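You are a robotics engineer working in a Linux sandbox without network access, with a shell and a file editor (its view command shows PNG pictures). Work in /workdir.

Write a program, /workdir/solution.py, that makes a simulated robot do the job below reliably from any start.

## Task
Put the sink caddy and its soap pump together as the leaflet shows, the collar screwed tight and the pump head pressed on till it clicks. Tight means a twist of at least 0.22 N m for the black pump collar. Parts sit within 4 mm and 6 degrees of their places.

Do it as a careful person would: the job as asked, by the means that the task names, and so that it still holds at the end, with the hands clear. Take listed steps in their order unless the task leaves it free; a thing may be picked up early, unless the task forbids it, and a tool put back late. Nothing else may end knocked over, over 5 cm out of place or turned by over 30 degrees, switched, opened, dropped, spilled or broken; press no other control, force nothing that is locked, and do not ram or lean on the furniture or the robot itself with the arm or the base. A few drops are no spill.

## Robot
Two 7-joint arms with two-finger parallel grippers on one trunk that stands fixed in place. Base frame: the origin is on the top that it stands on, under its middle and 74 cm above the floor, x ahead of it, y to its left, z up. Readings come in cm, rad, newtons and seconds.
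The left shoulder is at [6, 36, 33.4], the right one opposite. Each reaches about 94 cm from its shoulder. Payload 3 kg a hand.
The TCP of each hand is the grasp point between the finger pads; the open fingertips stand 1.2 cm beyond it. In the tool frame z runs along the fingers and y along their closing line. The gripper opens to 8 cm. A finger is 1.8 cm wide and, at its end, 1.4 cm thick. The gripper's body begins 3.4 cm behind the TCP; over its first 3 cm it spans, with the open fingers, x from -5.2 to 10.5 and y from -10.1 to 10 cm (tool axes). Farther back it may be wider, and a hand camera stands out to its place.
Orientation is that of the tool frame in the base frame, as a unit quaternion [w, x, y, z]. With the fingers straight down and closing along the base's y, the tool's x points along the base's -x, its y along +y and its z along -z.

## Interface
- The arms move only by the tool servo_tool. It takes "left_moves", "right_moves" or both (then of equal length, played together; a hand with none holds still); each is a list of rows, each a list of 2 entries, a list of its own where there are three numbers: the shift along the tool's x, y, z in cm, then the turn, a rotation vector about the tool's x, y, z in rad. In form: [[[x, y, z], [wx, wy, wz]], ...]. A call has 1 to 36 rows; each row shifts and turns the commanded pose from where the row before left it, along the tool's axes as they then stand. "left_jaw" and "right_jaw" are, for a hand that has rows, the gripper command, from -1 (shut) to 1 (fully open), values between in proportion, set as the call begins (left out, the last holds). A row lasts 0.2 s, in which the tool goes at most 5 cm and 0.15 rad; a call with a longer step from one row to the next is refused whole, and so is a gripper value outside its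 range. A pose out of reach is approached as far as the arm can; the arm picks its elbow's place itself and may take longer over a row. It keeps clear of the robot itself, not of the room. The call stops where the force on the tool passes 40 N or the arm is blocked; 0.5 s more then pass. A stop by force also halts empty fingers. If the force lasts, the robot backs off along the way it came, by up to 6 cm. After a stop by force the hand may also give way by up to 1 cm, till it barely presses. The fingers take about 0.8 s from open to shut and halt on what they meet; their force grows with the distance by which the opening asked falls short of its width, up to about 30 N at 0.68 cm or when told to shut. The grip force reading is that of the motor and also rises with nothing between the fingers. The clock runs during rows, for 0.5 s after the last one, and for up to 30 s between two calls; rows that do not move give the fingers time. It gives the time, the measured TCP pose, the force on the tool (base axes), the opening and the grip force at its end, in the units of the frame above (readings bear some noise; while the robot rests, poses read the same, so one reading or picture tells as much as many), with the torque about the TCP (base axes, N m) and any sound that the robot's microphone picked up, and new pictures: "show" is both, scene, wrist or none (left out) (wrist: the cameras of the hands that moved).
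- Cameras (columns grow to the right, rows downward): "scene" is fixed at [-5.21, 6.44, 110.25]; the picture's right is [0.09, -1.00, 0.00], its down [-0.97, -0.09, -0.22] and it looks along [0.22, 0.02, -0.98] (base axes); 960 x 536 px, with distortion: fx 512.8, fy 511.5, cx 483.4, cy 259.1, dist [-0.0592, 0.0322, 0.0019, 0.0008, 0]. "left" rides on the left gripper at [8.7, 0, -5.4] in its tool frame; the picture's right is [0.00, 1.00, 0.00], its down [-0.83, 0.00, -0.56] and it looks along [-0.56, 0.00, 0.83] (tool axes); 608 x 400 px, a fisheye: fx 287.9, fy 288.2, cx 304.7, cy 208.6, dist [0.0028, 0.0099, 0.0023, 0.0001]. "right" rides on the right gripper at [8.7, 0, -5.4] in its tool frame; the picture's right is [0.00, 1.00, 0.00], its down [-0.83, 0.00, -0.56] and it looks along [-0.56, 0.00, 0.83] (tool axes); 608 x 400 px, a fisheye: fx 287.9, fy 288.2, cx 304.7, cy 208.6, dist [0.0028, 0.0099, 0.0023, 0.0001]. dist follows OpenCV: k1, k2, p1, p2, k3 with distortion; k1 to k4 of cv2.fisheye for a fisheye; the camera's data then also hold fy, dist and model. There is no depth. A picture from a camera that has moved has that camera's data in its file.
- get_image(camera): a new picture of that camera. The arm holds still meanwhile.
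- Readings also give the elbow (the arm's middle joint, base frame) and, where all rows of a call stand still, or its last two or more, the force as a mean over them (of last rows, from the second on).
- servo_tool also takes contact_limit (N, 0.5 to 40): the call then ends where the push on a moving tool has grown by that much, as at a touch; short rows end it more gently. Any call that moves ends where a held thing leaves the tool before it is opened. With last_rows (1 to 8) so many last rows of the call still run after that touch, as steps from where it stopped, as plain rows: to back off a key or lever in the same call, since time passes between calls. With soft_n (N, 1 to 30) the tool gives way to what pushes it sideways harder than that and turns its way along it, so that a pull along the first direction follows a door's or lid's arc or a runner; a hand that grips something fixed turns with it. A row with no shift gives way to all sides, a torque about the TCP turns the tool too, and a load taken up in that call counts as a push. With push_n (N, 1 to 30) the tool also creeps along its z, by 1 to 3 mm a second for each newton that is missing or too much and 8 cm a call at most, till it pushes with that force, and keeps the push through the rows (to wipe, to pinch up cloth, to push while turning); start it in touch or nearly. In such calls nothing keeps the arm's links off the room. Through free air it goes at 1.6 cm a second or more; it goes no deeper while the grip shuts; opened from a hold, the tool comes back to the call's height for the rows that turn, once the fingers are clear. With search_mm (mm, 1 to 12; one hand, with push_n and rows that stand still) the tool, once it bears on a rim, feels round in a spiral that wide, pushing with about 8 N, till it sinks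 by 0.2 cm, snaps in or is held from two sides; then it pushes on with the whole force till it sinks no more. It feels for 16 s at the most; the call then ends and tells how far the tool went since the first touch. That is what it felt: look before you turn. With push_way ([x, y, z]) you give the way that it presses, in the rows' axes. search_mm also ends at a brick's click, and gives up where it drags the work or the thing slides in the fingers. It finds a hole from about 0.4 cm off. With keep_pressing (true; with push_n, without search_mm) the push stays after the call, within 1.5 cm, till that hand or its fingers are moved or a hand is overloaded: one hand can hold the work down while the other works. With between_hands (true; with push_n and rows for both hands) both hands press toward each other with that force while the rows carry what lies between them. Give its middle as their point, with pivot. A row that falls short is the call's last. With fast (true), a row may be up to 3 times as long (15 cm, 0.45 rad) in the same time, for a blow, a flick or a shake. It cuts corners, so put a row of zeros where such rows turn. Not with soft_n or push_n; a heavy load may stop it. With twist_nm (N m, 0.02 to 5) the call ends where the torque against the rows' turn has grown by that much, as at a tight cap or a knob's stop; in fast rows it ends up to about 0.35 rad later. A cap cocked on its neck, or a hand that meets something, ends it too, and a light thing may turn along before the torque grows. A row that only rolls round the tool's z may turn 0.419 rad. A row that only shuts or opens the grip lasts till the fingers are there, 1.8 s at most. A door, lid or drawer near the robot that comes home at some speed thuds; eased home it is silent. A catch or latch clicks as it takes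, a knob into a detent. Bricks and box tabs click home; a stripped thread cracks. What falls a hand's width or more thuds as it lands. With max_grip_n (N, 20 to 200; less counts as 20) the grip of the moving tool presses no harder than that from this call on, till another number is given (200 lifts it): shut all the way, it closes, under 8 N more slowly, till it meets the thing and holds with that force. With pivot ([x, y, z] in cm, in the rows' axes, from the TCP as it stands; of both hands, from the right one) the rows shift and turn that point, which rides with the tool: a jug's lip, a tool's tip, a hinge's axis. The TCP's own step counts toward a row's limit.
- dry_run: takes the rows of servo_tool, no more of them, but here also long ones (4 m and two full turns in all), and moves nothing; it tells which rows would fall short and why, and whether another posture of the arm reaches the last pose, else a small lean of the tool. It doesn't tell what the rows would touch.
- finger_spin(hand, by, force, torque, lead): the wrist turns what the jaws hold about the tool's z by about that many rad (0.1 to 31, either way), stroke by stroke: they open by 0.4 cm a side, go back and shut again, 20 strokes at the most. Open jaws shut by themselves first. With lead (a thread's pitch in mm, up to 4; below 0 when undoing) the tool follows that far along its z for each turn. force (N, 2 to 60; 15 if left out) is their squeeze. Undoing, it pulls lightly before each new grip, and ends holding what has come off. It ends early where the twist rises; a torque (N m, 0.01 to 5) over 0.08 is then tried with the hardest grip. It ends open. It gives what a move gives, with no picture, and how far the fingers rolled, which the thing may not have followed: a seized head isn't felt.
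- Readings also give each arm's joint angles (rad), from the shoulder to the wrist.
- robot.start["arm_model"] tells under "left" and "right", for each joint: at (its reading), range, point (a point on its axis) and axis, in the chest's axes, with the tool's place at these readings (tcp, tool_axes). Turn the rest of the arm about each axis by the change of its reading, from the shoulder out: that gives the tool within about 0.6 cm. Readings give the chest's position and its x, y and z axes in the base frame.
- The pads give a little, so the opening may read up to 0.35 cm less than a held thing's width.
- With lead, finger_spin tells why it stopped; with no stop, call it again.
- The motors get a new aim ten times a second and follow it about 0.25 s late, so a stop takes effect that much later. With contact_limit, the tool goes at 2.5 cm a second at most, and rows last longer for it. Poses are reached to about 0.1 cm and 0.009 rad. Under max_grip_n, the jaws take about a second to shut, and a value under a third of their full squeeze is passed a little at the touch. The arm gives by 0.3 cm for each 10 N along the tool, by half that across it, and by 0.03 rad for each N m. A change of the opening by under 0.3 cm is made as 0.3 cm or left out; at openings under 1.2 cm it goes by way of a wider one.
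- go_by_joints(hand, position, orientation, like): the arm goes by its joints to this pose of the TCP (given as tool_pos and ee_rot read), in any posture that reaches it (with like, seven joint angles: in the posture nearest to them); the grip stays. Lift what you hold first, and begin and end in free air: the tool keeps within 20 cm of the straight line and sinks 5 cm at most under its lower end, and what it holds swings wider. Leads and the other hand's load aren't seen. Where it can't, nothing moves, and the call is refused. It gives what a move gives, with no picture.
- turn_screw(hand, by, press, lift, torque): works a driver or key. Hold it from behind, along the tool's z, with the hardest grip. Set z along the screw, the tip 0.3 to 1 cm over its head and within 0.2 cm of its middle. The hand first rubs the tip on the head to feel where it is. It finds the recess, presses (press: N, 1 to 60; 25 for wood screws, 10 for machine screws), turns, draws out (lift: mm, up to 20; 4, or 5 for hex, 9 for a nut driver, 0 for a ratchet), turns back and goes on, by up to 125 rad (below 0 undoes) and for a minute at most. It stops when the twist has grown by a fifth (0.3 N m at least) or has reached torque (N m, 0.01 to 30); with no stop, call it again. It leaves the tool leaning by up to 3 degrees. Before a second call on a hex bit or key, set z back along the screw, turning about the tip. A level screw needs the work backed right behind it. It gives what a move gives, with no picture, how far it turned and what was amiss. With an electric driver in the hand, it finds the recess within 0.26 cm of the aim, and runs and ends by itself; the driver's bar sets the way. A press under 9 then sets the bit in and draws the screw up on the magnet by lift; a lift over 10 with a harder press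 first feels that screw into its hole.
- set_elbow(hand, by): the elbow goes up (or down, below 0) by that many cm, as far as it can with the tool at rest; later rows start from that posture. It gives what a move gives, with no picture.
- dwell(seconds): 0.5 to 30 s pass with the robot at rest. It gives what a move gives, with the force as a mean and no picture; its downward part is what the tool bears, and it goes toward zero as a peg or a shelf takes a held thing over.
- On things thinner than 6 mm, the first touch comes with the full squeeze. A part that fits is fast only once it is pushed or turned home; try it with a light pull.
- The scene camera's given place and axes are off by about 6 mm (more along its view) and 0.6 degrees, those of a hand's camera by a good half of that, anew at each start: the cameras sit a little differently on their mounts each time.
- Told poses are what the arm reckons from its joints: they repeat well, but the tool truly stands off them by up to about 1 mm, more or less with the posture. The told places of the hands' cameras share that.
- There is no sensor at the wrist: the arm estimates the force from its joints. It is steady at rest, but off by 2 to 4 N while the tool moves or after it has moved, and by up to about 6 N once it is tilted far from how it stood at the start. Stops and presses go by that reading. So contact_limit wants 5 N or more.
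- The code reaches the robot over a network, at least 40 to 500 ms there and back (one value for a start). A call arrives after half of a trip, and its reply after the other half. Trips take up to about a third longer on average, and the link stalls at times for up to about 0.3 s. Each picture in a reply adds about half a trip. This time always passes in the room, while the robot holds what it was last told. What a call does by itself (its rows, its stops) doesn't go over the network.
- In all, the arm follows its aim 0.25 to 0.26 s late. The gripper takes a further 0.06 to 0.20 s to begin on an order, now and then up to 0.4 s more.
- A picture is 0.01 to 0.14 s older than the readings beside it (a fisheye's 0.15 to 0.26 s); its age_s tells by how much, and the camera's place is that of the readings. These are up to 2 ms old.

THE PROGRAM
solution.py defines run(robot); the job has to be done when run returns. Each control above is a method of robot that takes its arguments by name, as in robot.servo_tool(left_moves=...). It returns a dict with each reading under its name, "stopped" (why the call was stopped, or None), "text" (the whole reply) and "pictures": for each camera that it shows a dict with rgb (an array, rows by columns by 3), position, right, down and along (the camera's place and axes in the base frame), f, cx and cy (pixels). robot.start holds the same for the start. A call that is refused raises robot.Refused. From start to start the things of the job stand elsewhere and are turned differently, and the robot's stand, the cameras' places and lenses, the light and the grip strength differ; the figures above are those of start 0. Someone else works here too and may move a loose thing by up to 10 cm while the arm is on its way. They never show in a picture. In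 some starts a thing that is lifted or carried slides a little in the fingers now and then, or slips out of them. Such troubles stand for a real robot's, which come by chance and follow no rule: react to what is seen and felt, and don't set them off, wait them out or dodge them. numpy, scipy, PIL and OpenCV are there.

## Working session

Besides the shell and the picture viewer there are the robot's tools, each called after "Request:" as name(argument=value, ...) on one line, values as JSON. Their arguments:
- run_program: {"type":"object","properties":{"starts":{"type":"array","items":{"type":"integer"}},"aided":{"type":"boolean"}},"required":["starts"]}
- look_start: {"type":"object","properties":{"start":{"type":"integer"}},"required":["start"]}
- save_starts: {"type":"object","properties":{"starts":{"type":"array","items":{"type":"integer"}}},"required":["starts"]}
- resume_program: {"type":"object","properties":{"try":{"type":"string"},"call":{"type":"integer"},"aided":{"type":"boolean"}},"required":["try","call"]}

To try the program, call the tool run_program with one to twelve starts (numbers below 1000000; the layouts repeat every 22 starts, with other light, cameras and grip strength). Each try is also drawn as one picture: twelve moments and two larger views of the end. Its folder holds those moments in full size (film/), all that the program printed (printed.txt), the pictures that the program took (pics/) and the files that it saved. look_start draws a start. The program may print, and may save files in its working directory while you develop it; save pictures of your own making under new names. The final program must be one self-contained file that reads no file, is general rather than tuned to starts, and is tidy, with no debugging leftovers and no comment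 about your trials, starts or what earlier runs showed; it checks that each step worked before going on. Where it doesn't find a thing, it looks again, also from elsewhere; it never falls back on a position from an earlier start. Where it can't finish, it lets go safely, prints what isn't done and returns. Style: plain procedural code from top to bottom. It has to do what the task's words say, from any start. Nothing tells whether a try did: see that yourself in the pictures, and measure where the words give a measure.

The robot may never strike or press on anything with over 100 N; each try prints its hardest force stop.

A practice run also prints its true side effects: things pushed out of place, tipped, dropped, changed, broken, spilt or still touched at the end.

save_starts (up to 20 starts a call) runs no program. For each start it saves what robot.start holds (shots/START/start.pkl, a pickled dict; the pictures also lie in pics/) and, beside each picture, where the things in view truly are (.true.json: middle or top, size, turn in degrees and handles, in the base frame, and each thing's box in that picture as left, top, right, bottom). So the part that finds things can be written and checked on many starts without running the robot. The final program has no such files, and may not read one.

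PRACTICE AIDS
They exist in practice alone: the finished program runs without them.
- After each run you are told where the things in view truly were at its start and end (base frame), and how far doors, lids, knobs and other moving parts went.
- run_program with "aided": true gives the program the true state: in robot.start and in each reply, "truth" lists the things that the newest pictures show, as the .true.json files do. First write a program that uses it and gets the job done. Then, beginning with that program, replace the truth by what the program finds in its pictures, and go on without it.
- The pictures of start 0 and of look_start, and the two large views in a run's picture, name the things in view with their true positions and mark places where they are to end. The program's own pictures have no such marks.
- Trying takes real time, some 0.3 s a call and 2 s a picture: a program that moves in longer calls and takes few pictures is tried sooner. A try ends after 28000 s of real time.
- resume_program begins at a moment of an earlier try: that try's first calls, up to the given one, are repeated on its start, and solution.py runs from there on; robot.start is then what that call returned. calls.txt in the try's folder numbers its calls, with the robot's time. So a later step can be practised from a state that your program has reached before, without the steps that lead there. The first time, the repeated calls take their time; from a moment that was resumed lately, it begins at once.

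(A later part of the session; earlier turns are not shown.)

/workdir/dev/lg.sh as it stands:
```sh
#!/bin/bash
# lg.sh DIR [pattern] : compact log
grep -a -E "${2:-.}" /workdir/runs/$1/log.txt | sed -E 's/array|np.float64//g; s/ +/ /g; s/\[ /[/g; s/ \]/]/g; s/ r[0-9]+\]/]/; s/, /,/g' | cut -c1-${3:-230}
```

```bash
cd /workdir; dev/lg.sh 017_start22 | grep -v "watch \|  try\|  guess" | head -95 | cut -c1-215
```

```text
[3 t4] try base [33.5 8. 2.4] 0.8 [33.49 7.7 1.2] 1
[3 t4] search base 0.8 [33.49 7.7 1.2] 0.0 TRUE 
[39 t66] try base [38.6 2.7 2.4] 0.58 [33.88 5.79 1.06] 4
[39 t66] search base 0.58 [33.88 5.79 1.06] 0.28 TRUE base=[34.0,5.8,1.2] y-90.0 t0
[39 t66] try pump board [41.6 31.7 0.8] 0.5 [38.01 33.82 2.44] 4
[39 t66] search pump board 0.5 [38.01 33.82 2.44] 0.21 TRUE pump board=[38.1,33.9,2.5] y-89.0 t0
[39 t66] try caddy board [31.6 -22.3 0.8] 0.45 [37.1 -23.85 1.37] 4
[39 t66] try caddy board [49.6 -24.3 0.8] 0.45 [42.98 -24.01 1.4] 4
[39 t66] search caddy board 0.45 [37.1 -23.85 1.37] 0.21 TRUE caddy board=[37.2,-24.0,1.4] y-92.0 t0
[39 t66] plates ('pump board',([38.15,33.93,2.38]),(0.73),'pump board=[38.1,33.9,2.5] y-89.0 t0') ('caddy board',([37.22,-24.04,1.36]),(0.67),'caddy board=[37.2,-24.0,1.4] y-92.0 t0') ('base',([33.96,5.82,1.13]),(0.
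[39 t66] leaflet True [64.37 5.68 13.23] ((0.701873648670171),(2574.1548464070834)) leaflet=[63.8,5.5,13.3] y-89.0 t0
[39 t66] guess barrel 0.63 [46.77 26.88 6.7] 4
[39 t66] search barrel 0.63 [46.77 26.88 6.7] 0.04 TRUE barrel=[46.7,26.8,6.7] y-89.0 t0
[39 t66] hole [438.88 458.87]
[39 t66] guess post 1 0.66 [46.94 -18.1 7.29] 4
[39 t66] search post 1 0.66 [46.94 -18.1 7.29] 0.1 TRUE post 1=[46.9,-18.1,7.5] y-2.0 t0
[39 t66] hole [438.88 458.87]
[39 t66] guess post 2 0.0 [46.94 -18.1 7.29] 4
[39 t66] hole [618.12 572.47]
[39 t66] guess post 2 0.75 [46.86 -24.55 7.3] 4
[39 t66] search post 2 0.75 [46.86 -24.55 7.3] 0.12 TRUE post 2=[46.7,-24.5,7.5] y-2.0 t0
[39 t66] guess rail 0.53 [35.51 -31.97 3.] 4
[39 t66] search rail 0.53 [35.51 -31.97 3.] 89.81 TRUE rail=[35.5,-32.0,2.7] y-92.0 t90
[39 t66] try cup [40.22 -16.04 3.3] 0.78 [40.32 -16.24 2.85] 4
[39 t66] search cup 0.78 [40.32 -16.24 2.85] 0.06 TRUE cup=[40.2,-16.2,2.9] y-18.0 t0
[39 t66] try grid [22.72 -17.54 1.2] 0.66 [23.18 -17.64 1.41] 4
[39 t66] search grid 0.66 [23.18 -17.64 1.41] 12.83 TRUE grid=[23.1,-17.6,1.4] y96.0 t13
[39 t66] try brush [38.22 -25.04 4.3] 0.65 [38.27 -25.3 4.4] 4
[39 t66] search brush 0.65 [38.27 -25.3 4.4] 0.02 TRUE brush=[38.2,-25.3,4.5] y-92.0 t0
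[39 t66] try stone [11.22 -20.04 2.] 0.73 [9.2 -21.12 1.29] 3
[39 t66] search stone 0.73 [9.2 -21.12 1.29] 0.01 TRUE stone=[9.2,-21.1,1.3] y-164.0 t0
[39 t66] try collar [23.15 36.94 1.8] 0.8 [22.97 36.83 1.84] 4
[39 t66] search collar 0.8 [22.97 36.83 1.84] 15.31 TRUE collar=[22.9,36.8,1.9] y-4.0 t16
[39 t66] try spring [26.15 22.94 1.8] 0.67 [26.16 23.31 1.84] 4
[39 t66] search spring 0.67 [26.16 23.31 1.84] 0.01 TRUE spring=[26.1,23.2,1.9] y-16.0 t0
[39 t66] try plunger [35.65 35.44 1.4] 0.67 [35.75 35.19 2.94] 4
[39 t66] search plunger 0.67 [35.75 35.19 2.94] 0.02 TRUE plunger=[35.7,35.2,3.0] y-1.0 t0
[39 t66] try bottle [18.65 40.94 5.] 0.17 [18.52 42.39 2.91] 4
[39 t66] try bottle [37.65 50.44 5.] 0.82 [35.73 48.06 6.2] 4
[39 t66] search bottle 0.82 [35.73 48.06 6.2] 14.41 TRUE bottle=[35.6,48.0,6.3] y75.0 t14
[39 t66] try head [17.15 43.44 1.7] 0.71 [17.19 43.48 1.18] 4
[39 t66] search head 0.71 [17.19 43.48 1.18] 0.0 TRUE head=[17.1,43.4,1.2] y161.0 t0
[39 t66] try ball [49.15 31.94 1.8] 0.66 [49.35 31.76 1.46] 4
[39 t66] search ball 0.66 [49.35 31.76 1.46] 0.06 TRUE ball=[49.2,31.7,1.5] y37.0 t0
[39 t66] === MARK bottle
[39 t66] plan bottle ('left',(1.3),([0.13,0. ,8.68]),([-0.26,0. ,-0.97]),([-0.41,-0.07,-0. ,2.63,0.03,0.94,-0.74]))
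[42 t99] confirm bottle [35.72 48.1 6.2] s0.83 lean[3.54 13.94] 0.75 0.82 TRUE bottle=[35.6,48.0,6.3] y75.0 t14
[44 t102] confirm bottle [35.74 48.1 6.21] s0.79 lean[3.5 13.95] 0.74 0.82 TRUE bottle=[35.6,48.0,6.3] y75.0 t14
[46 t106] gripped bottle 5.59 5.6 [0.2 1. 0.6]
[48 t108] in hand bottle ((0.71),([-0.57,0.05,2.75]),0) ((0.63),([-0.57,0.05,2.75]),0) ((0.69),([-0.59,0.06,2.72]),1)
[51 t113] in hand bottle ((0.72),([-0.58,0.06,2.77]),0) ((0.64),([-0.58,0.06,2.77]),0) ((0.45),([-0.34,0.08,2.93]),6)
[51 t113] base [34. 5.87 1.13] 0.3 0.67 0.77 1864.91 base=[34.0,5.8,1.2] y-90.0 t0
[56 t122] in hand bottle ((0.76),([-0.59,0.05,2.73]),0) ((0.68),([-0.59,0.05,2.73]),0) ((0.52),([-0.47,-0.03,2.8]),3)
[56 t122] both bottle [32.66 15.66 9.14] s0.70 lean[0.29 0.45] base [34.04 5.87 1.13] s0.65 lean[-0.03 0.15] TRUE bottle=[32.6,15.6,9.2] y90.0 t0 base=[34.0,5.8,1.2] y-90.0 t0
[56 t122] miss bottle [0.06 0.06 -0.55]
[58 t129] slid bottle None short -0.01 [-1.5 0.7 1.1] [0.02 -0. -0.01]
[63 t134] base [33.96 5.83 1.13] -0.24 0.59 0.73 3847.02 base=[34.0,5.8,1.2] y-90.0 t0
[63 t134] after bottle [32.72 15.61 6.35] s0.80 lean[-0.01 0.1] [0.78 0.7] [0.02 -0.04 0.03] 0.01 TRUE bottle=[32.6,15.6,6.4] y90.0 t0
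[63 t134] === MARK barrel
[63 t134] plan barrel ('left',(1.7),([-0. ,0. ,12.05]),([0.,0.,-1.]),([0.22,-0.16,-0. ,2.65,0. ,0.66,0.46]))
[66 t140] confirm barrel [46.69 26.82 6.72] s0.74 lean[0.07 0.22] 0.74 0.63 TRUE barrel=[46.7,26.8,6.7] y-89.0 t0
[68 t143] confirm barrel [46.71 26.83 6.73] s0.72 lean[0.06 0.23] 0.7 0.63 TRUE barrel=[46.7,26.8,6.7] y-89.0 t0
[70 t147] gripped barrel 2.05 2.18 [-0.8 0.5 3.3]
[72 t149] in hand barrel ((0.69),([-0.06,0.06,6.2]),0) ((0.6),([-0.06,0.06,6.2]),0) ((0.51),([0.16,0.06,6.42]),4)
[75 t153] in hand barrel ((0.69),([-0.07,0.06,6.22]),0) ((0.61),([-0.07,0.06,6.22]),0) ((0.61),([-0.07,0.06,6.23]),0)
[75 t153] base [33.96 5.69 1.13] 0.2 0.61 0.72 1627.41 base=[34.0,5.8,1.2] y-90.0 t0
[80 t164] in hand barrel ((0.65),([-0.04,0.06,6.2]),0) ((0.57),([-0.04,0.06,6.2]),0) ((0.57),([-0.05,0.06,6.21]),0)
[80 t164] both barrel [32.64 15.43 12.69] s0.68 lean[0.11 0.26] bottle [32.72 15.59 6.34] s0.77 lean[-0.05 0.11] TRUE barrel=[32.6,15.4,12.7] y-103.0 t0 bottle=[32.6,15.6,6.4] y90.0 t0
[80 t164] miss barrel [0.07 0.16 -0.69]
[83 t167] in hand barrel ((0.68),([-0.04,0.06,6.21]),0) ((0.6),([-0.04,0.06,6.21]),0) ((0.6),([-0.04,0.06,6.21]),0)
[83 t167] both barrel [32.78 15.52 12.] s0.69 lean[0.25 0.21] bottle [32.71 15.62 6.33] s0.76 lean[-0.06 0.1] TRUE barrel=[32.7,15.5,12.0] y-103.0 t0 bottle=[32.6,15.6,6.4] y90.0 t0
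[83 t167] miss barrel [-0.07 0.11 -0.01]
[86 t169] in hand barrel ((0.67),([-0.04,0.06,6.21]),0) ((0.59),([-0.04,0.06,6.21]),0) ((0.5),([0.15,0.06,6.4]),4)
[86 t169] both barrel [32.79 15.54 12.02] s0.69 lean[0.25 0.22] bottle [32.72 15.62 6.33] s0.76 lean[-0.08 0.1] TRUE barrel=[32.7,15.5,12.0] y-103.0 t0 bottle=[32.6,15.6,6.4] y90.0 t0
[86 t169] miss barrel [-0.07 0.09 -0.03]
[88 t178] slid barrel stopped in row 31 (left hand): the force on the tool changed by as much as was asked; the commanded pose now lies on the row's line,as far along as the tool got short 0.05 [-1.5 -1.2 0.6] [0.11
[93 t183] base [33.92 5.81 1.13] -0.05 0.66 0.82 3505.29 base=[34.0,5.8,1.2] y-90.0 t0
[93 t183] after barrel [32.73 15.56 7.49] s0.57 lean[0.82 -0.05] [0.56 0.5] [0. -0.19 0.06] 0.02 TRUE barrel=[32.7,15.5,7.5] y-103.0 t0
[93 t183] === MARK ball
[93 t183] plan ball ('left',(1.3),([-0. ,0. ,1.35]),([0.,0.,-1.]),([0.09,0.3 ,-0. ,2.36,0.03,0.75,0.06]))
[96 t193] confirm ball [49.35 31.78 1.45] s0.61 lean[14.86 -0.02] 0.73 0.66 TRUE ball=[49.2,31.7,1.5] y37.0 t1
[98 t196] confirm ball [49.38 31.79 1.46] s0.56 lean[14.86 -0.02] 0.63 0.66 TRUE ball=[49.2,31.7,1.5] y37.0 t1
[100 t200] gripped ball 1.22 1.4 [0.3 0.3 3.1]
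[102 t201] in hand ball ((0.6),([0.11,0.01,0.74]),0) ((0.64),([0.52,0.05,0.44]),0)
[105 t209] in hand ball ((0.84),([0.51,0.06,0.45]),0) ((0.57),([1.67,0.05,1.72]),-3)
[105 t209] base [33.9 5.72 1.13] 0.13 0.65 0.73 1858.92 base=[34.0,5.8,1.2] y-90.0 t0
[110 t221] in hand ball ((0.65),([0.55,0.06,0.42]),0) ((0.58),([0.58,0.06,0.41]),-1)
[110 t221] both ball [32.76 15.4 15.16] s0.69 lean[14.73 0.27] barrel [32.74 15.58 7.53] s0.60 lean[0.8 -0.04] TRUE ball=[33.0,15.4,14.8] y37.0 t1 barrel=[32.7,15.5,7.5] y-103.0 t0
[110 t221] miss ball [0.06 0.18 -0.53]
[113 t223] in hand ball ((0.67),([0.55,0.06,0.42]),0) ((0.59),([0.55,0.06,0.42]),0)
[113 t223] both ball [32.86 15.53 14.64] s0.70 lean[14.83 0.39] barrel [32.74 15.58 7.51] s0.63 lean[0.77 -0.03] TRUE ball=[33.1,15.5,14.2] y37.0 t1 barrel=[32.7,15.5,7.5] y-103.0 t0
[113 t223] miss ball [-0.04 0.05 -0.02]
[115 t226] slid ball None short 0.09 [0.1 0.8 2.4] [0.07 -0.03 0.09]
[120 t234] bore barrel [32.74 15.58 7.51] s0.58 lean[0.77 -0.03] 0.0 TRUE barrel=[32.7,15.5,7.5] y-103.0 t0
[120 t234] === MARK spring
```

```bash
cd /workdir && wc -l src/*.py dev/*.py && ls runs | tail -20
```

```text
    74 src/10_geometry.py
    83 src/20_shapes.py
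   105 src/22_models.py
   119 src/30_camera.py
   161 src/35_fit.py
   292 src/40_see.py
   203 src/50_arm.py
   222 src/60_motion.py
    88 src/65_watch.py
   133 src/70_plan.py
   144 src/75_stock.py
   192 src/80_handle.py
   123 src/85_places.py
   218 src/90_steps.py
    49 dev/base.py
     8 dev/build.py
    55 dev/collect.py
    51 dev/data.py
    26 dev/dry.py
    43 dev/exp1.py
    50 dev/exp2.py
    14 dev/exp3.py
   168 dev/exp4.py
    26 dev/exp5.py
    28 dev/exp6.py
    22 dev/fake.py
   106 dev/harness.py
     5 dev/lib.py
    11 dev/main.py
    75 dev/measure.py
    22 dev/parts.py
    15 dev/sheet.py
    29 dev/sv.py
    15 dev/wv.py
  2975 total
014_start7
015_start22
015_start25
015_start26
015_start28
015_start32
015_start33
015_start35
015_start37
015_start38
015_start40
015_start41
015_start43
016_start29
016_start33
016_start34
017_start22
017_start23
017_start27
017_start30
```

```bash
cd /workdir && cat src/10_geometry.py src/20_shapes.py src/22_models.py
```

```text
from types import SimpleNamespace as Record

import cv2
import numpy as np
from scipy.sparse.csgraph import dijkstra
from scipy.spatial import cKDTree
from scipy.spatial.distance import cdist
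from scipy.spatial.transform import Rotation

HANDS = ('left', 'right')
OTHER = {'left': 'right', 'right': 'left'}
X, Y, Z = np.eye(3)
DEG = np.pi / 180
world = Record()


class Trouble(Exception):
    """A step did not work out."""


# ---------------------------------------------------------------- poses (4 x 4, cm and rad)

def unit(v):
    return v / (np.linalg.norm(v, axis=-1, keepdims=True) + 1e-12)


def shift(*xyz):
    pose = np.eye(4)
    pose[:3, 3] = np.ravel(xyz)
    return pose


def turn(vector):
    pose = np.eye(4)
    pose[:3, :3] = cv2.Rodrigues(np.asarray(vector, float))[0]
    return pose


def turn_about(point, vector):
    return shift(point) @ turn(vector) @ shift(-np.asarray(point, float))


def turn_of(pose):
    return Rotation.from_matrix(pose[..., :3, :3]).as_rotvec()


def angle_between(a, b):
    return np.arccos(np.clip(np.sum(unit(a) * unit(b), axis=-1), -1, 1))


def turn_between(a, b):
    """The shortest turn that takes direction a to direction b."""
    return unit(np.cross(a, b)) * angle_between(a, b)


def inverse(pose):
    return np.linalg.inv(pose)


def moved(pose, points):
    return np.asarray(points, float) @ pose[:3, :3].T + pose[:3, 3]


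def blend(a, b, part):
    pose = a @ turn(turn_of(inverse(a) @ b) * part)
    pose[:3, 3] = a[:3, 3] + (b[:3, 3] - a[:3, 3]) * part
    return pose


def fingers_down(yaw=0.0, pitch=0.0):
    """Tool axes; with no yaw the camera is on the robot's side, and pitch swings the fingers away from it."""
    return turn(Z * yaw) @ turn(Y * (np.pi - pitch))


# ---------------------------------------------------------------- shapes of the things

def pieces(length, step):
    return np.maximum(1, np.ceil(length / step)).astype(int)


def skin(rings, colour, step, closed=True):
    """A surface through rings of points: its triangles, and samples of its edges and faces."""
    rings = np.asarray(rings, float)
    rings, ahead = (rings, np.roll(rings, -1, axis=1)) if closed else (rings[:, :-1], rings[:, 1:])
    a, b, c, d = rings[:-1], ahead[:-1], ahead[1:], rings[1:]
    normal = unit(np.cross(c - a, d - b))
    start, end, one, two = (np.concatenate([u.reshape(-1, 3), v.reshape(-1, 3)]) for u, v in (
        (a[1:], a), (b[1:], d), (normal[:-1], np.roll(normal, 1, axis=1)), (normal[1:], normal)))
    length = np.linalg.norm(end - start, axis=1)
    count = pieces(length, step) * ((length > 1e-6) & (angle_between(one, two) > DEG))
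    edge = np.repeat(np.arange(len(count)), count)
    along = (np.arange(len(edge)) - np.repeat(np.cumsum(count) - count, count) + 0.5)[:, None]
    span = (end - start)[edge] / count[edge, None]
    faces = []
    for p, q, r, s, n in zip(*(v.reshape(-1, 3) for v in (a, b, c, d, normal))):
        across = pieces(max(np.linalg.norm(q - p), np.linalg.norm(r - s)), step * 1.5)
        up = pieces(np.linalg.norm(s - p), step * 1.5)
        u, v = (g.reshape(-1, 1) for g in np.meshgrid((np.arange(across) + 0.5) / across, (np.arange(up) + 0.5) / up))
        spot = (p + (q - p) * u) * (1 - v) + (s + (r - s) * u) * v
        area = np.linalg.norm(np.cross(r - p, s - q)) / 2 / len(spot)
        faces.append(np.hstack([spot, np.tile([*n, area, COLOURS.index(colour)], (len(spot), 1))]))
    triangles = np.concatenate([np.stack(t, axis=2).reshape(-1, 3, 3) for t in ((a, b, c), (a, c, d))])
    size = np.linalg.norm(np.cross(triangles[:, 1] - triangles[:, 0], triangles[:, 2] - triangles[:, 0]), axis=1)
    return Record(triangles=triangles[size > 1e-8], faces=np.concatenate(faces),
                  edges=np.stack([start[edge] + span * along, span, one[edge], two[edge]], axis=1))


def lathe(profile, colour, step, at=np.eye(4)):
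    """A round body from (radius, height) pairs that run out, up and in again."""
    sides = 32 if step < 0.35 else 16
    angle = (np.arange(sides) + 0.5) * 2 * np.pi / sides
    rings = [np.stack([r * np.cos(angle), r * np.sin(angle), np.full(sides, z)], axis=1) for r, z in profile]
    return skin(moved(at, rings), colour, step)


def prism(levels, colour, step, at=np.eye(4)):
    """A body from (half length, half width, corner radius, height) levels."""
    rings = []
    for x, y, r, z in levels:
        arc = np.linspace(0, np.pi / 2, 4) if any(level[2] for level in levels) else [0.0]
        rings.append([[sx * (x - r) + r * np.cos(k * np.pi / 2 + t), sy * (y - r) + r * np.sin(k * np.pi / 2 + t), z]
                      for k, (sx, sy) in enumerate(((1, 1), (-1, 1), (-1, -1), (1, -1))) for t in arc])
    return skin(moved(at, rings), colour, step)


def block(x, y, low, high, colour, step, at=np.eye(4)):
    return prism([(0, 0, 0, low), (x, y, 0, low), (x, y, 0, high), (0, 0, 0, high)], colour, step, at)


def pebble(x, y, high, radius, colour, step):
    """A block with rounded edges."""
    arc = [(radius * (1 - np.sin(a)), radius * (1 - np.cos(a))) for a in np.linspace(0.02, np.pi / 2, 4)]
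    levels = [(inset, rise) for inset, rise in arc] + [(inset, high - rise) for inset, rise in arc[::-1]]
    return prism([(0, 0, 0, 0)] + [(x - inset, y - inset, radius - inset, z) for inset, z in levels] + [(0, 0, 0, high)], colour, step)


def lid(x, y, z, holes, colour, step):
    """A level face, without edges, that leaves out the holes (middle x, middle y, half length, half width)."""
    cuts = [np.unique([-half, half] + [hole[k] + side * hole[k + 2] for hole in holes for side in (-1, 1)]) for k, half in enumerate((x, y))]
    strips = []
    for near, far in zip(cuts[1], cuts[1][1:]):
        ends = sorted([-x, x] + [hole[0] + side * hole[2] for hole in holes for side in (-1, 1) if abs((near + far) / 2 - hole[1]) < hole[3]])
        strips += [skin([[[a, near, z], [b, near, z]], [[a, far, z], [b, far, z]]], colour, step, False) for a, b in zip(ends[::2], ends[1::2])]
    return strips


def joined(*parts):
    shape = Record(**{key: np.concatenate([getattr(p, key) for p in parts]) for key in ('triangles', 'faces', 'edges')})
    shape.sharp = angle_between(shape.edges[:, 2], shape.edges[:, 3]) > 40 * DEG
    points = np.concatenate([shape.triangles.reshape(-1, 3), shape.edges[:, 0], shape.faces[:, :3]])
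    shape.cloud = points[np.unique(np.round(points / 0.25), axis=0, return_index=True)[1]]
    shape.middle = (points.min(axis=0) + points.max(axis=0)) / 2
    shape.weight = np.average(shape.faces[:, :3], axis=0, weights=shape.faces[:, 6])
    shape.radius = np.linalg.norm(points - shape.middle, axis=1).max()
    return shape


COLOURS = ('pale', 'blue', 'green', 'orange', 'wood', 'gold', 'red', 'black', 'steel', 'glint', 'stone')
BOARD_TOP, BASE_TOP = 0.8, 2.4
D = dict(yr0=0.9, yr2=1.09, yz2=11.625, ball=0.656, qi=0.604, qr=0.712, q0=0.052, q1=2.115, kh2=2.179, kr2=1.612, hh2=2.123, hr2=1.105,
         hz1=1.752, hl1=4.357, hz3=1.594, ow=0.692, oh=12.949, rr0=0.28, rz=0.35, rt=20.141, gw=2.796, gl=4.009, gh=1.314, sy=3.627,
         w0=2.196, w6=1.9, wz6=4.0, w7=1.603, wz7=5.521, ew=1.902, el=3.11, eh=2.574, er=0.379, Px=13.734, Py=11.434, ax=8.531,
         ay=-7.186, ar=0.765, ax1=1.003, ay1=-6.967, ar1=1.138, az1=1.511, ax2=-2.984, ay2=-0.473, ar2=1.131, az2=1.568, ax3=-2.964, ay3=6.2,
         ar3=0.75, az3=2.098, tx=1.68, ty=5.492, tcx=9.457, tcy=3.02, vx=0.385, vy=1.371, vz=2.813, vcy=-8.053, vx1=4.955, vx2=-7.066,
         by=9.802, bx=-1.413, bh=2.885, bz=0.731, gx=-1.815, gy=0.777, ghx=2.924, ghy=4.126, gz=1.877, cx=-1.804, cy=-8.819, cr=2.895,
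         cz=0.974, sx=3.813, sy1=4.507, sy2=-11.521, sh=0.73, sz=0.333, Bx=5.679, By=14.0, Bz=2.4, bw=2.805, bt=10.005, bc=0.494,
         nr=1.472, ni=1.131, nz=11.578, tr=0.365, tz=6.535, yr=1.09, fz0=10.55, fz1=10.824, fr=1.5, yi=0.744, yz=11.774, pr=0.718,
         pz=0.894, ps=0.455, ph=4.281, kr=1.896, kh=2.783, ki=0.5, hr=1.311, hh=2.333, hsr=0.348, hz=1.72, hl=4.02, hl2=4.704,
         hz2=1.12, oz=11.607, orr=0.567, rr=0.49, rl=18.524, rk=0.849, ur=2.833, ui=2.467, uh=3.992, uf=0.383, sw=0.396, sp=0.586,
         w1=2.133, wz1=2.824, w2=2.333, wz2=3.674, w3=1.313, wz3=4.491, w4=1.674, wz4=6.502, w5=1.315, wz5=7.112)


def make_shape(name, step):
    """The thing's shape, sampled about every step cm; it stands on z = 0."""
    d = Record(**D)
    if name == 'base':
        holes = [(d.bx, d.by, d.bh, d.bh, d.bz), (d.gx, d.gy, d.ghx, d.ghy, d.gz),
                 (d.sx, d.sy1, d.sh, d.sh, d.sz), (d.sx, d.sy2, d.sh, d.sh, d.sz)]
        hollows = [prism([(x + 0.01, y + 0.01, 0, d.Bz), (x, y, 0, d.Bz), (x, y, 0, floor), (0, 0, 0, floor)], 'green', step, shift(cx, cy, 0))
                   for cx, cy, x, y, floor in holes]
        return joined(prism([(0, 0, 0, 0), (d.Bx, d.By, 0, 0), (d.Bx, d.By, 0, d.Bz), (d.Bx - 0.01, d.By - 0.01, 0, d.Bz)], 'green', step),
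                      lathe([(d.cr * 1.42, d.Bz), (d.cr, d.Bz), (d.cr, d.cz), (0, d.cz)], 'green', step, shift(d.cx, d.cy, 0)), *hollows,
                      *lid(d.Bx, d.By, d.Bz, holes + [(d.cx, d.cy, d.cr, d.cr)], 'green', step))
    if name == 'bottle':
        return joined(pebble(d.bw, d.bw, d.bt, d.bc, 'pale', step),
                      lathe([(d.nr, d.bt), (d.nr, d.nz), (d.ni, d.nz), (d.ni, d.bt)], 'pale', step))
    if name == 'barrel':
        return joined(lathe([(0, 0), (d.tr, 0), (d.tr, d.tz), (d.yr0, d.tz), (d.yr, d.tz + 0.2), (d.yr, d.fz0), (d.fr, d.fz0), (d.fr, d.fz1), (d.yr2, d.fz1),
                             (d.yr2, d.yz), (d.yi + 0.1, d.yz), (d.yi, d.yz2), (d.yi, 7)], 'pale', step))
    if name == 'ball':
        return joined(lathe([(d.ball * np.sin(a), 0.7 - d.ball * np.cos(a)) for a in np.linspace(0, np.pi, 13 if step < 0.35 else 7)], 'glint', step))
    if name == 'spring':
        return joined(lathe([(d.qi, 0.1), (d.qr, d.q0), (d.qr, d.q1), (d.qi, d.q1), (d.qi, 0.1)], 'gold', step))
    if name == 'plunger':
        return joined(lathe([(0, 0), (d.pr, 0), (d.pr, d.pz), (0, d.pz)], 'red', step),
                      lathe([(d.ps, d.pz), (d.ps, d.ph), (0, d.ph)], 'steel', step))
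    if name == 'collar':
        return joined(lathe([(1.5, 2), (1.5, 0), (d.kr, 0), (d.kr, d.kh2), (d.kr2, d.kh), (d.ki, d.kh), (d.ki, 2)], 'black', step))
    if name == 'head':
        return joined(lathe([(0, 0), (d.hr, 0), (d.hr, d.hh2), (d.hr2, d.hh), (0, d.hh)], 'steel', step),
                      pipe([[-d.hr, 0, d.hz], [-d.hl, 0, d.hz1], [-d.hl1, 0, d.hz3], [-d.hl2, 0, d.hz2]], d.hsr, 'steel', step))
    if name == 'post':
        return joined(block(d.ow, d.ow, 0, d.oh, 'wood', step),
                      lathe([(0.69, 0.71), (d.orr, 0.71), (d.orr, -0.71), (0.69, -0.71)], 'wood', step, shift(0, 0, d.oz) @ turn(X * np.pi / 2)))
    if name == 'rail':
        return joined(lathe([(0, 0), (d.rr0, 0), (d.rr, d.rz), (d.rr, d.rl)], 'steel', step),
                      lathe([(0, d.rl), (d.rk, d.rl), (d.rk, d.rt - 0.15), (d.rk - 0.15, d.rt), (0, d.rt)], 'black', step))
    if name == 'cup':
        return joined(lathe([(0, 0), (d.ur, 0), (d.ur, d.uh), (d.ui, d.uh), (d.ui, d.uf), (0, d.uf)], 'orange', step))
    if name == 'grid':
        return joined(block(d.gw, d.gl, 0, d.sp, 'wood', step),
                      *[block(d.gw, d.sw, d.sp, d.gh, 'wood', step, shift(0, y, 0)) for y in np.linspace(-d.sy, d.sy, 5)])
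    if name == 'brush':
        return joined(lathe([(0, 0), (d.w0, 0), (d.w1, d.wz1), (d.w2, d.wz1), (d.w2, d.wz2), (d.w6, d.wz6), (d.w3, d.wz3), (d.w7, d.wz7), (d.w4, d.wz4), (d.w5, d.wz5), (0, d.wz5)], 'wood', step))
    if name == 'stone':
        return joined(pebble(d.ew, d.el, d.eh, d.er, 'stone', step))
    if name in ('pump board', 'caddy board'):
        plate = block(d.Px, d.Py, 0, BOARD_TOP, 'blue', step)
        plate.triangles = plate.triangles[:0]
    if name == 'pump board':
        return joined(plate, *[lathe([(r, BOARD_TOP), (r, z), (r - 0.3, z), (r - 0.3, BOARD_TOP)], 'blue', step, shift(x, y, 0))
                               for x, y, r, z in ((d.ax, d.ay, d.ar, 5), (d.ax1, d.ay1, d.ar1, d.az1), (d.ax2, d.ay2, d.ar2, d.az2), (d.ax3, d.ay3, d.ar3, d.az3))])
    if name == 'caddy board':
        return joined(plate, block(d.tx, d.ty, BOARD_TOP, 2.8, 'blue', step, shift(d.tcx, d.tcy, 0)),
                      *[block(d.vx, d.vy, BOARD_TOP, d.vz, 'blue', step, shift(x, d.vcy, 0)) for x in (d.vx1, d.vx2)])
    if name == 'leaflet':
        sides = [skin([[[0, y, 0], [19.2, y, 0]], [[19.1, y, 26], [19.2, y, 26]]], 'pale', step, False) for y in (-20.5, 20.5)]
        sheet = joined(block(0.2, 21, 0, 32.7, 'pale', step, turn(Y * 0.63)))
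        return variant(sheet, cloud=joined(sheet, *sides).cloud)


def pipe(path, radius, colour, step):
    """A round bar along a path in the x-z plane, closed at its end."""
    angle = (np.arange(16 if step < 0.35 else 8) + 0.5)[:, None] * np.pi / (8 if step < 0.35 else 4)
    rings = [point + radius * (np.cos(angle) * Y + np.sin(angle) * np.cross(way, Y))
             for point, way in zip(np.array(path), unit(np.gradient(path, axis=0)))]
    return skin(rings + [rings[0] * 0 + path[-1]], colour, step)


def variant(thing, **changes):
    return Record(**{**vars(thing), **changes})


def pose_of(thing):
    return thing.pose if thing.hand is None else tool_now(thing.hand) @ thing.pose


def middle_of(thing):
    return moved(pose_of(thing), thing.shape.middle)


def make_thing(name, pose):
    kind = name.rstrip(' 12')
    if kind not in SHAPES:
        fine, rough = (0.5, 1.5) if kind in ('pump board', 'caddy board', 'leaflet') else (0.25, 0.6)
        SHAPES[kind] = make_shape(kind, fine), make_shape(kind, rough)
    return Record(name=name, kind=kind, shape=SHAPES[kind][0], rough=SHAPES[kind][1], pose=pose, hand=None, belief=0.0)


SHAPES = {}
```

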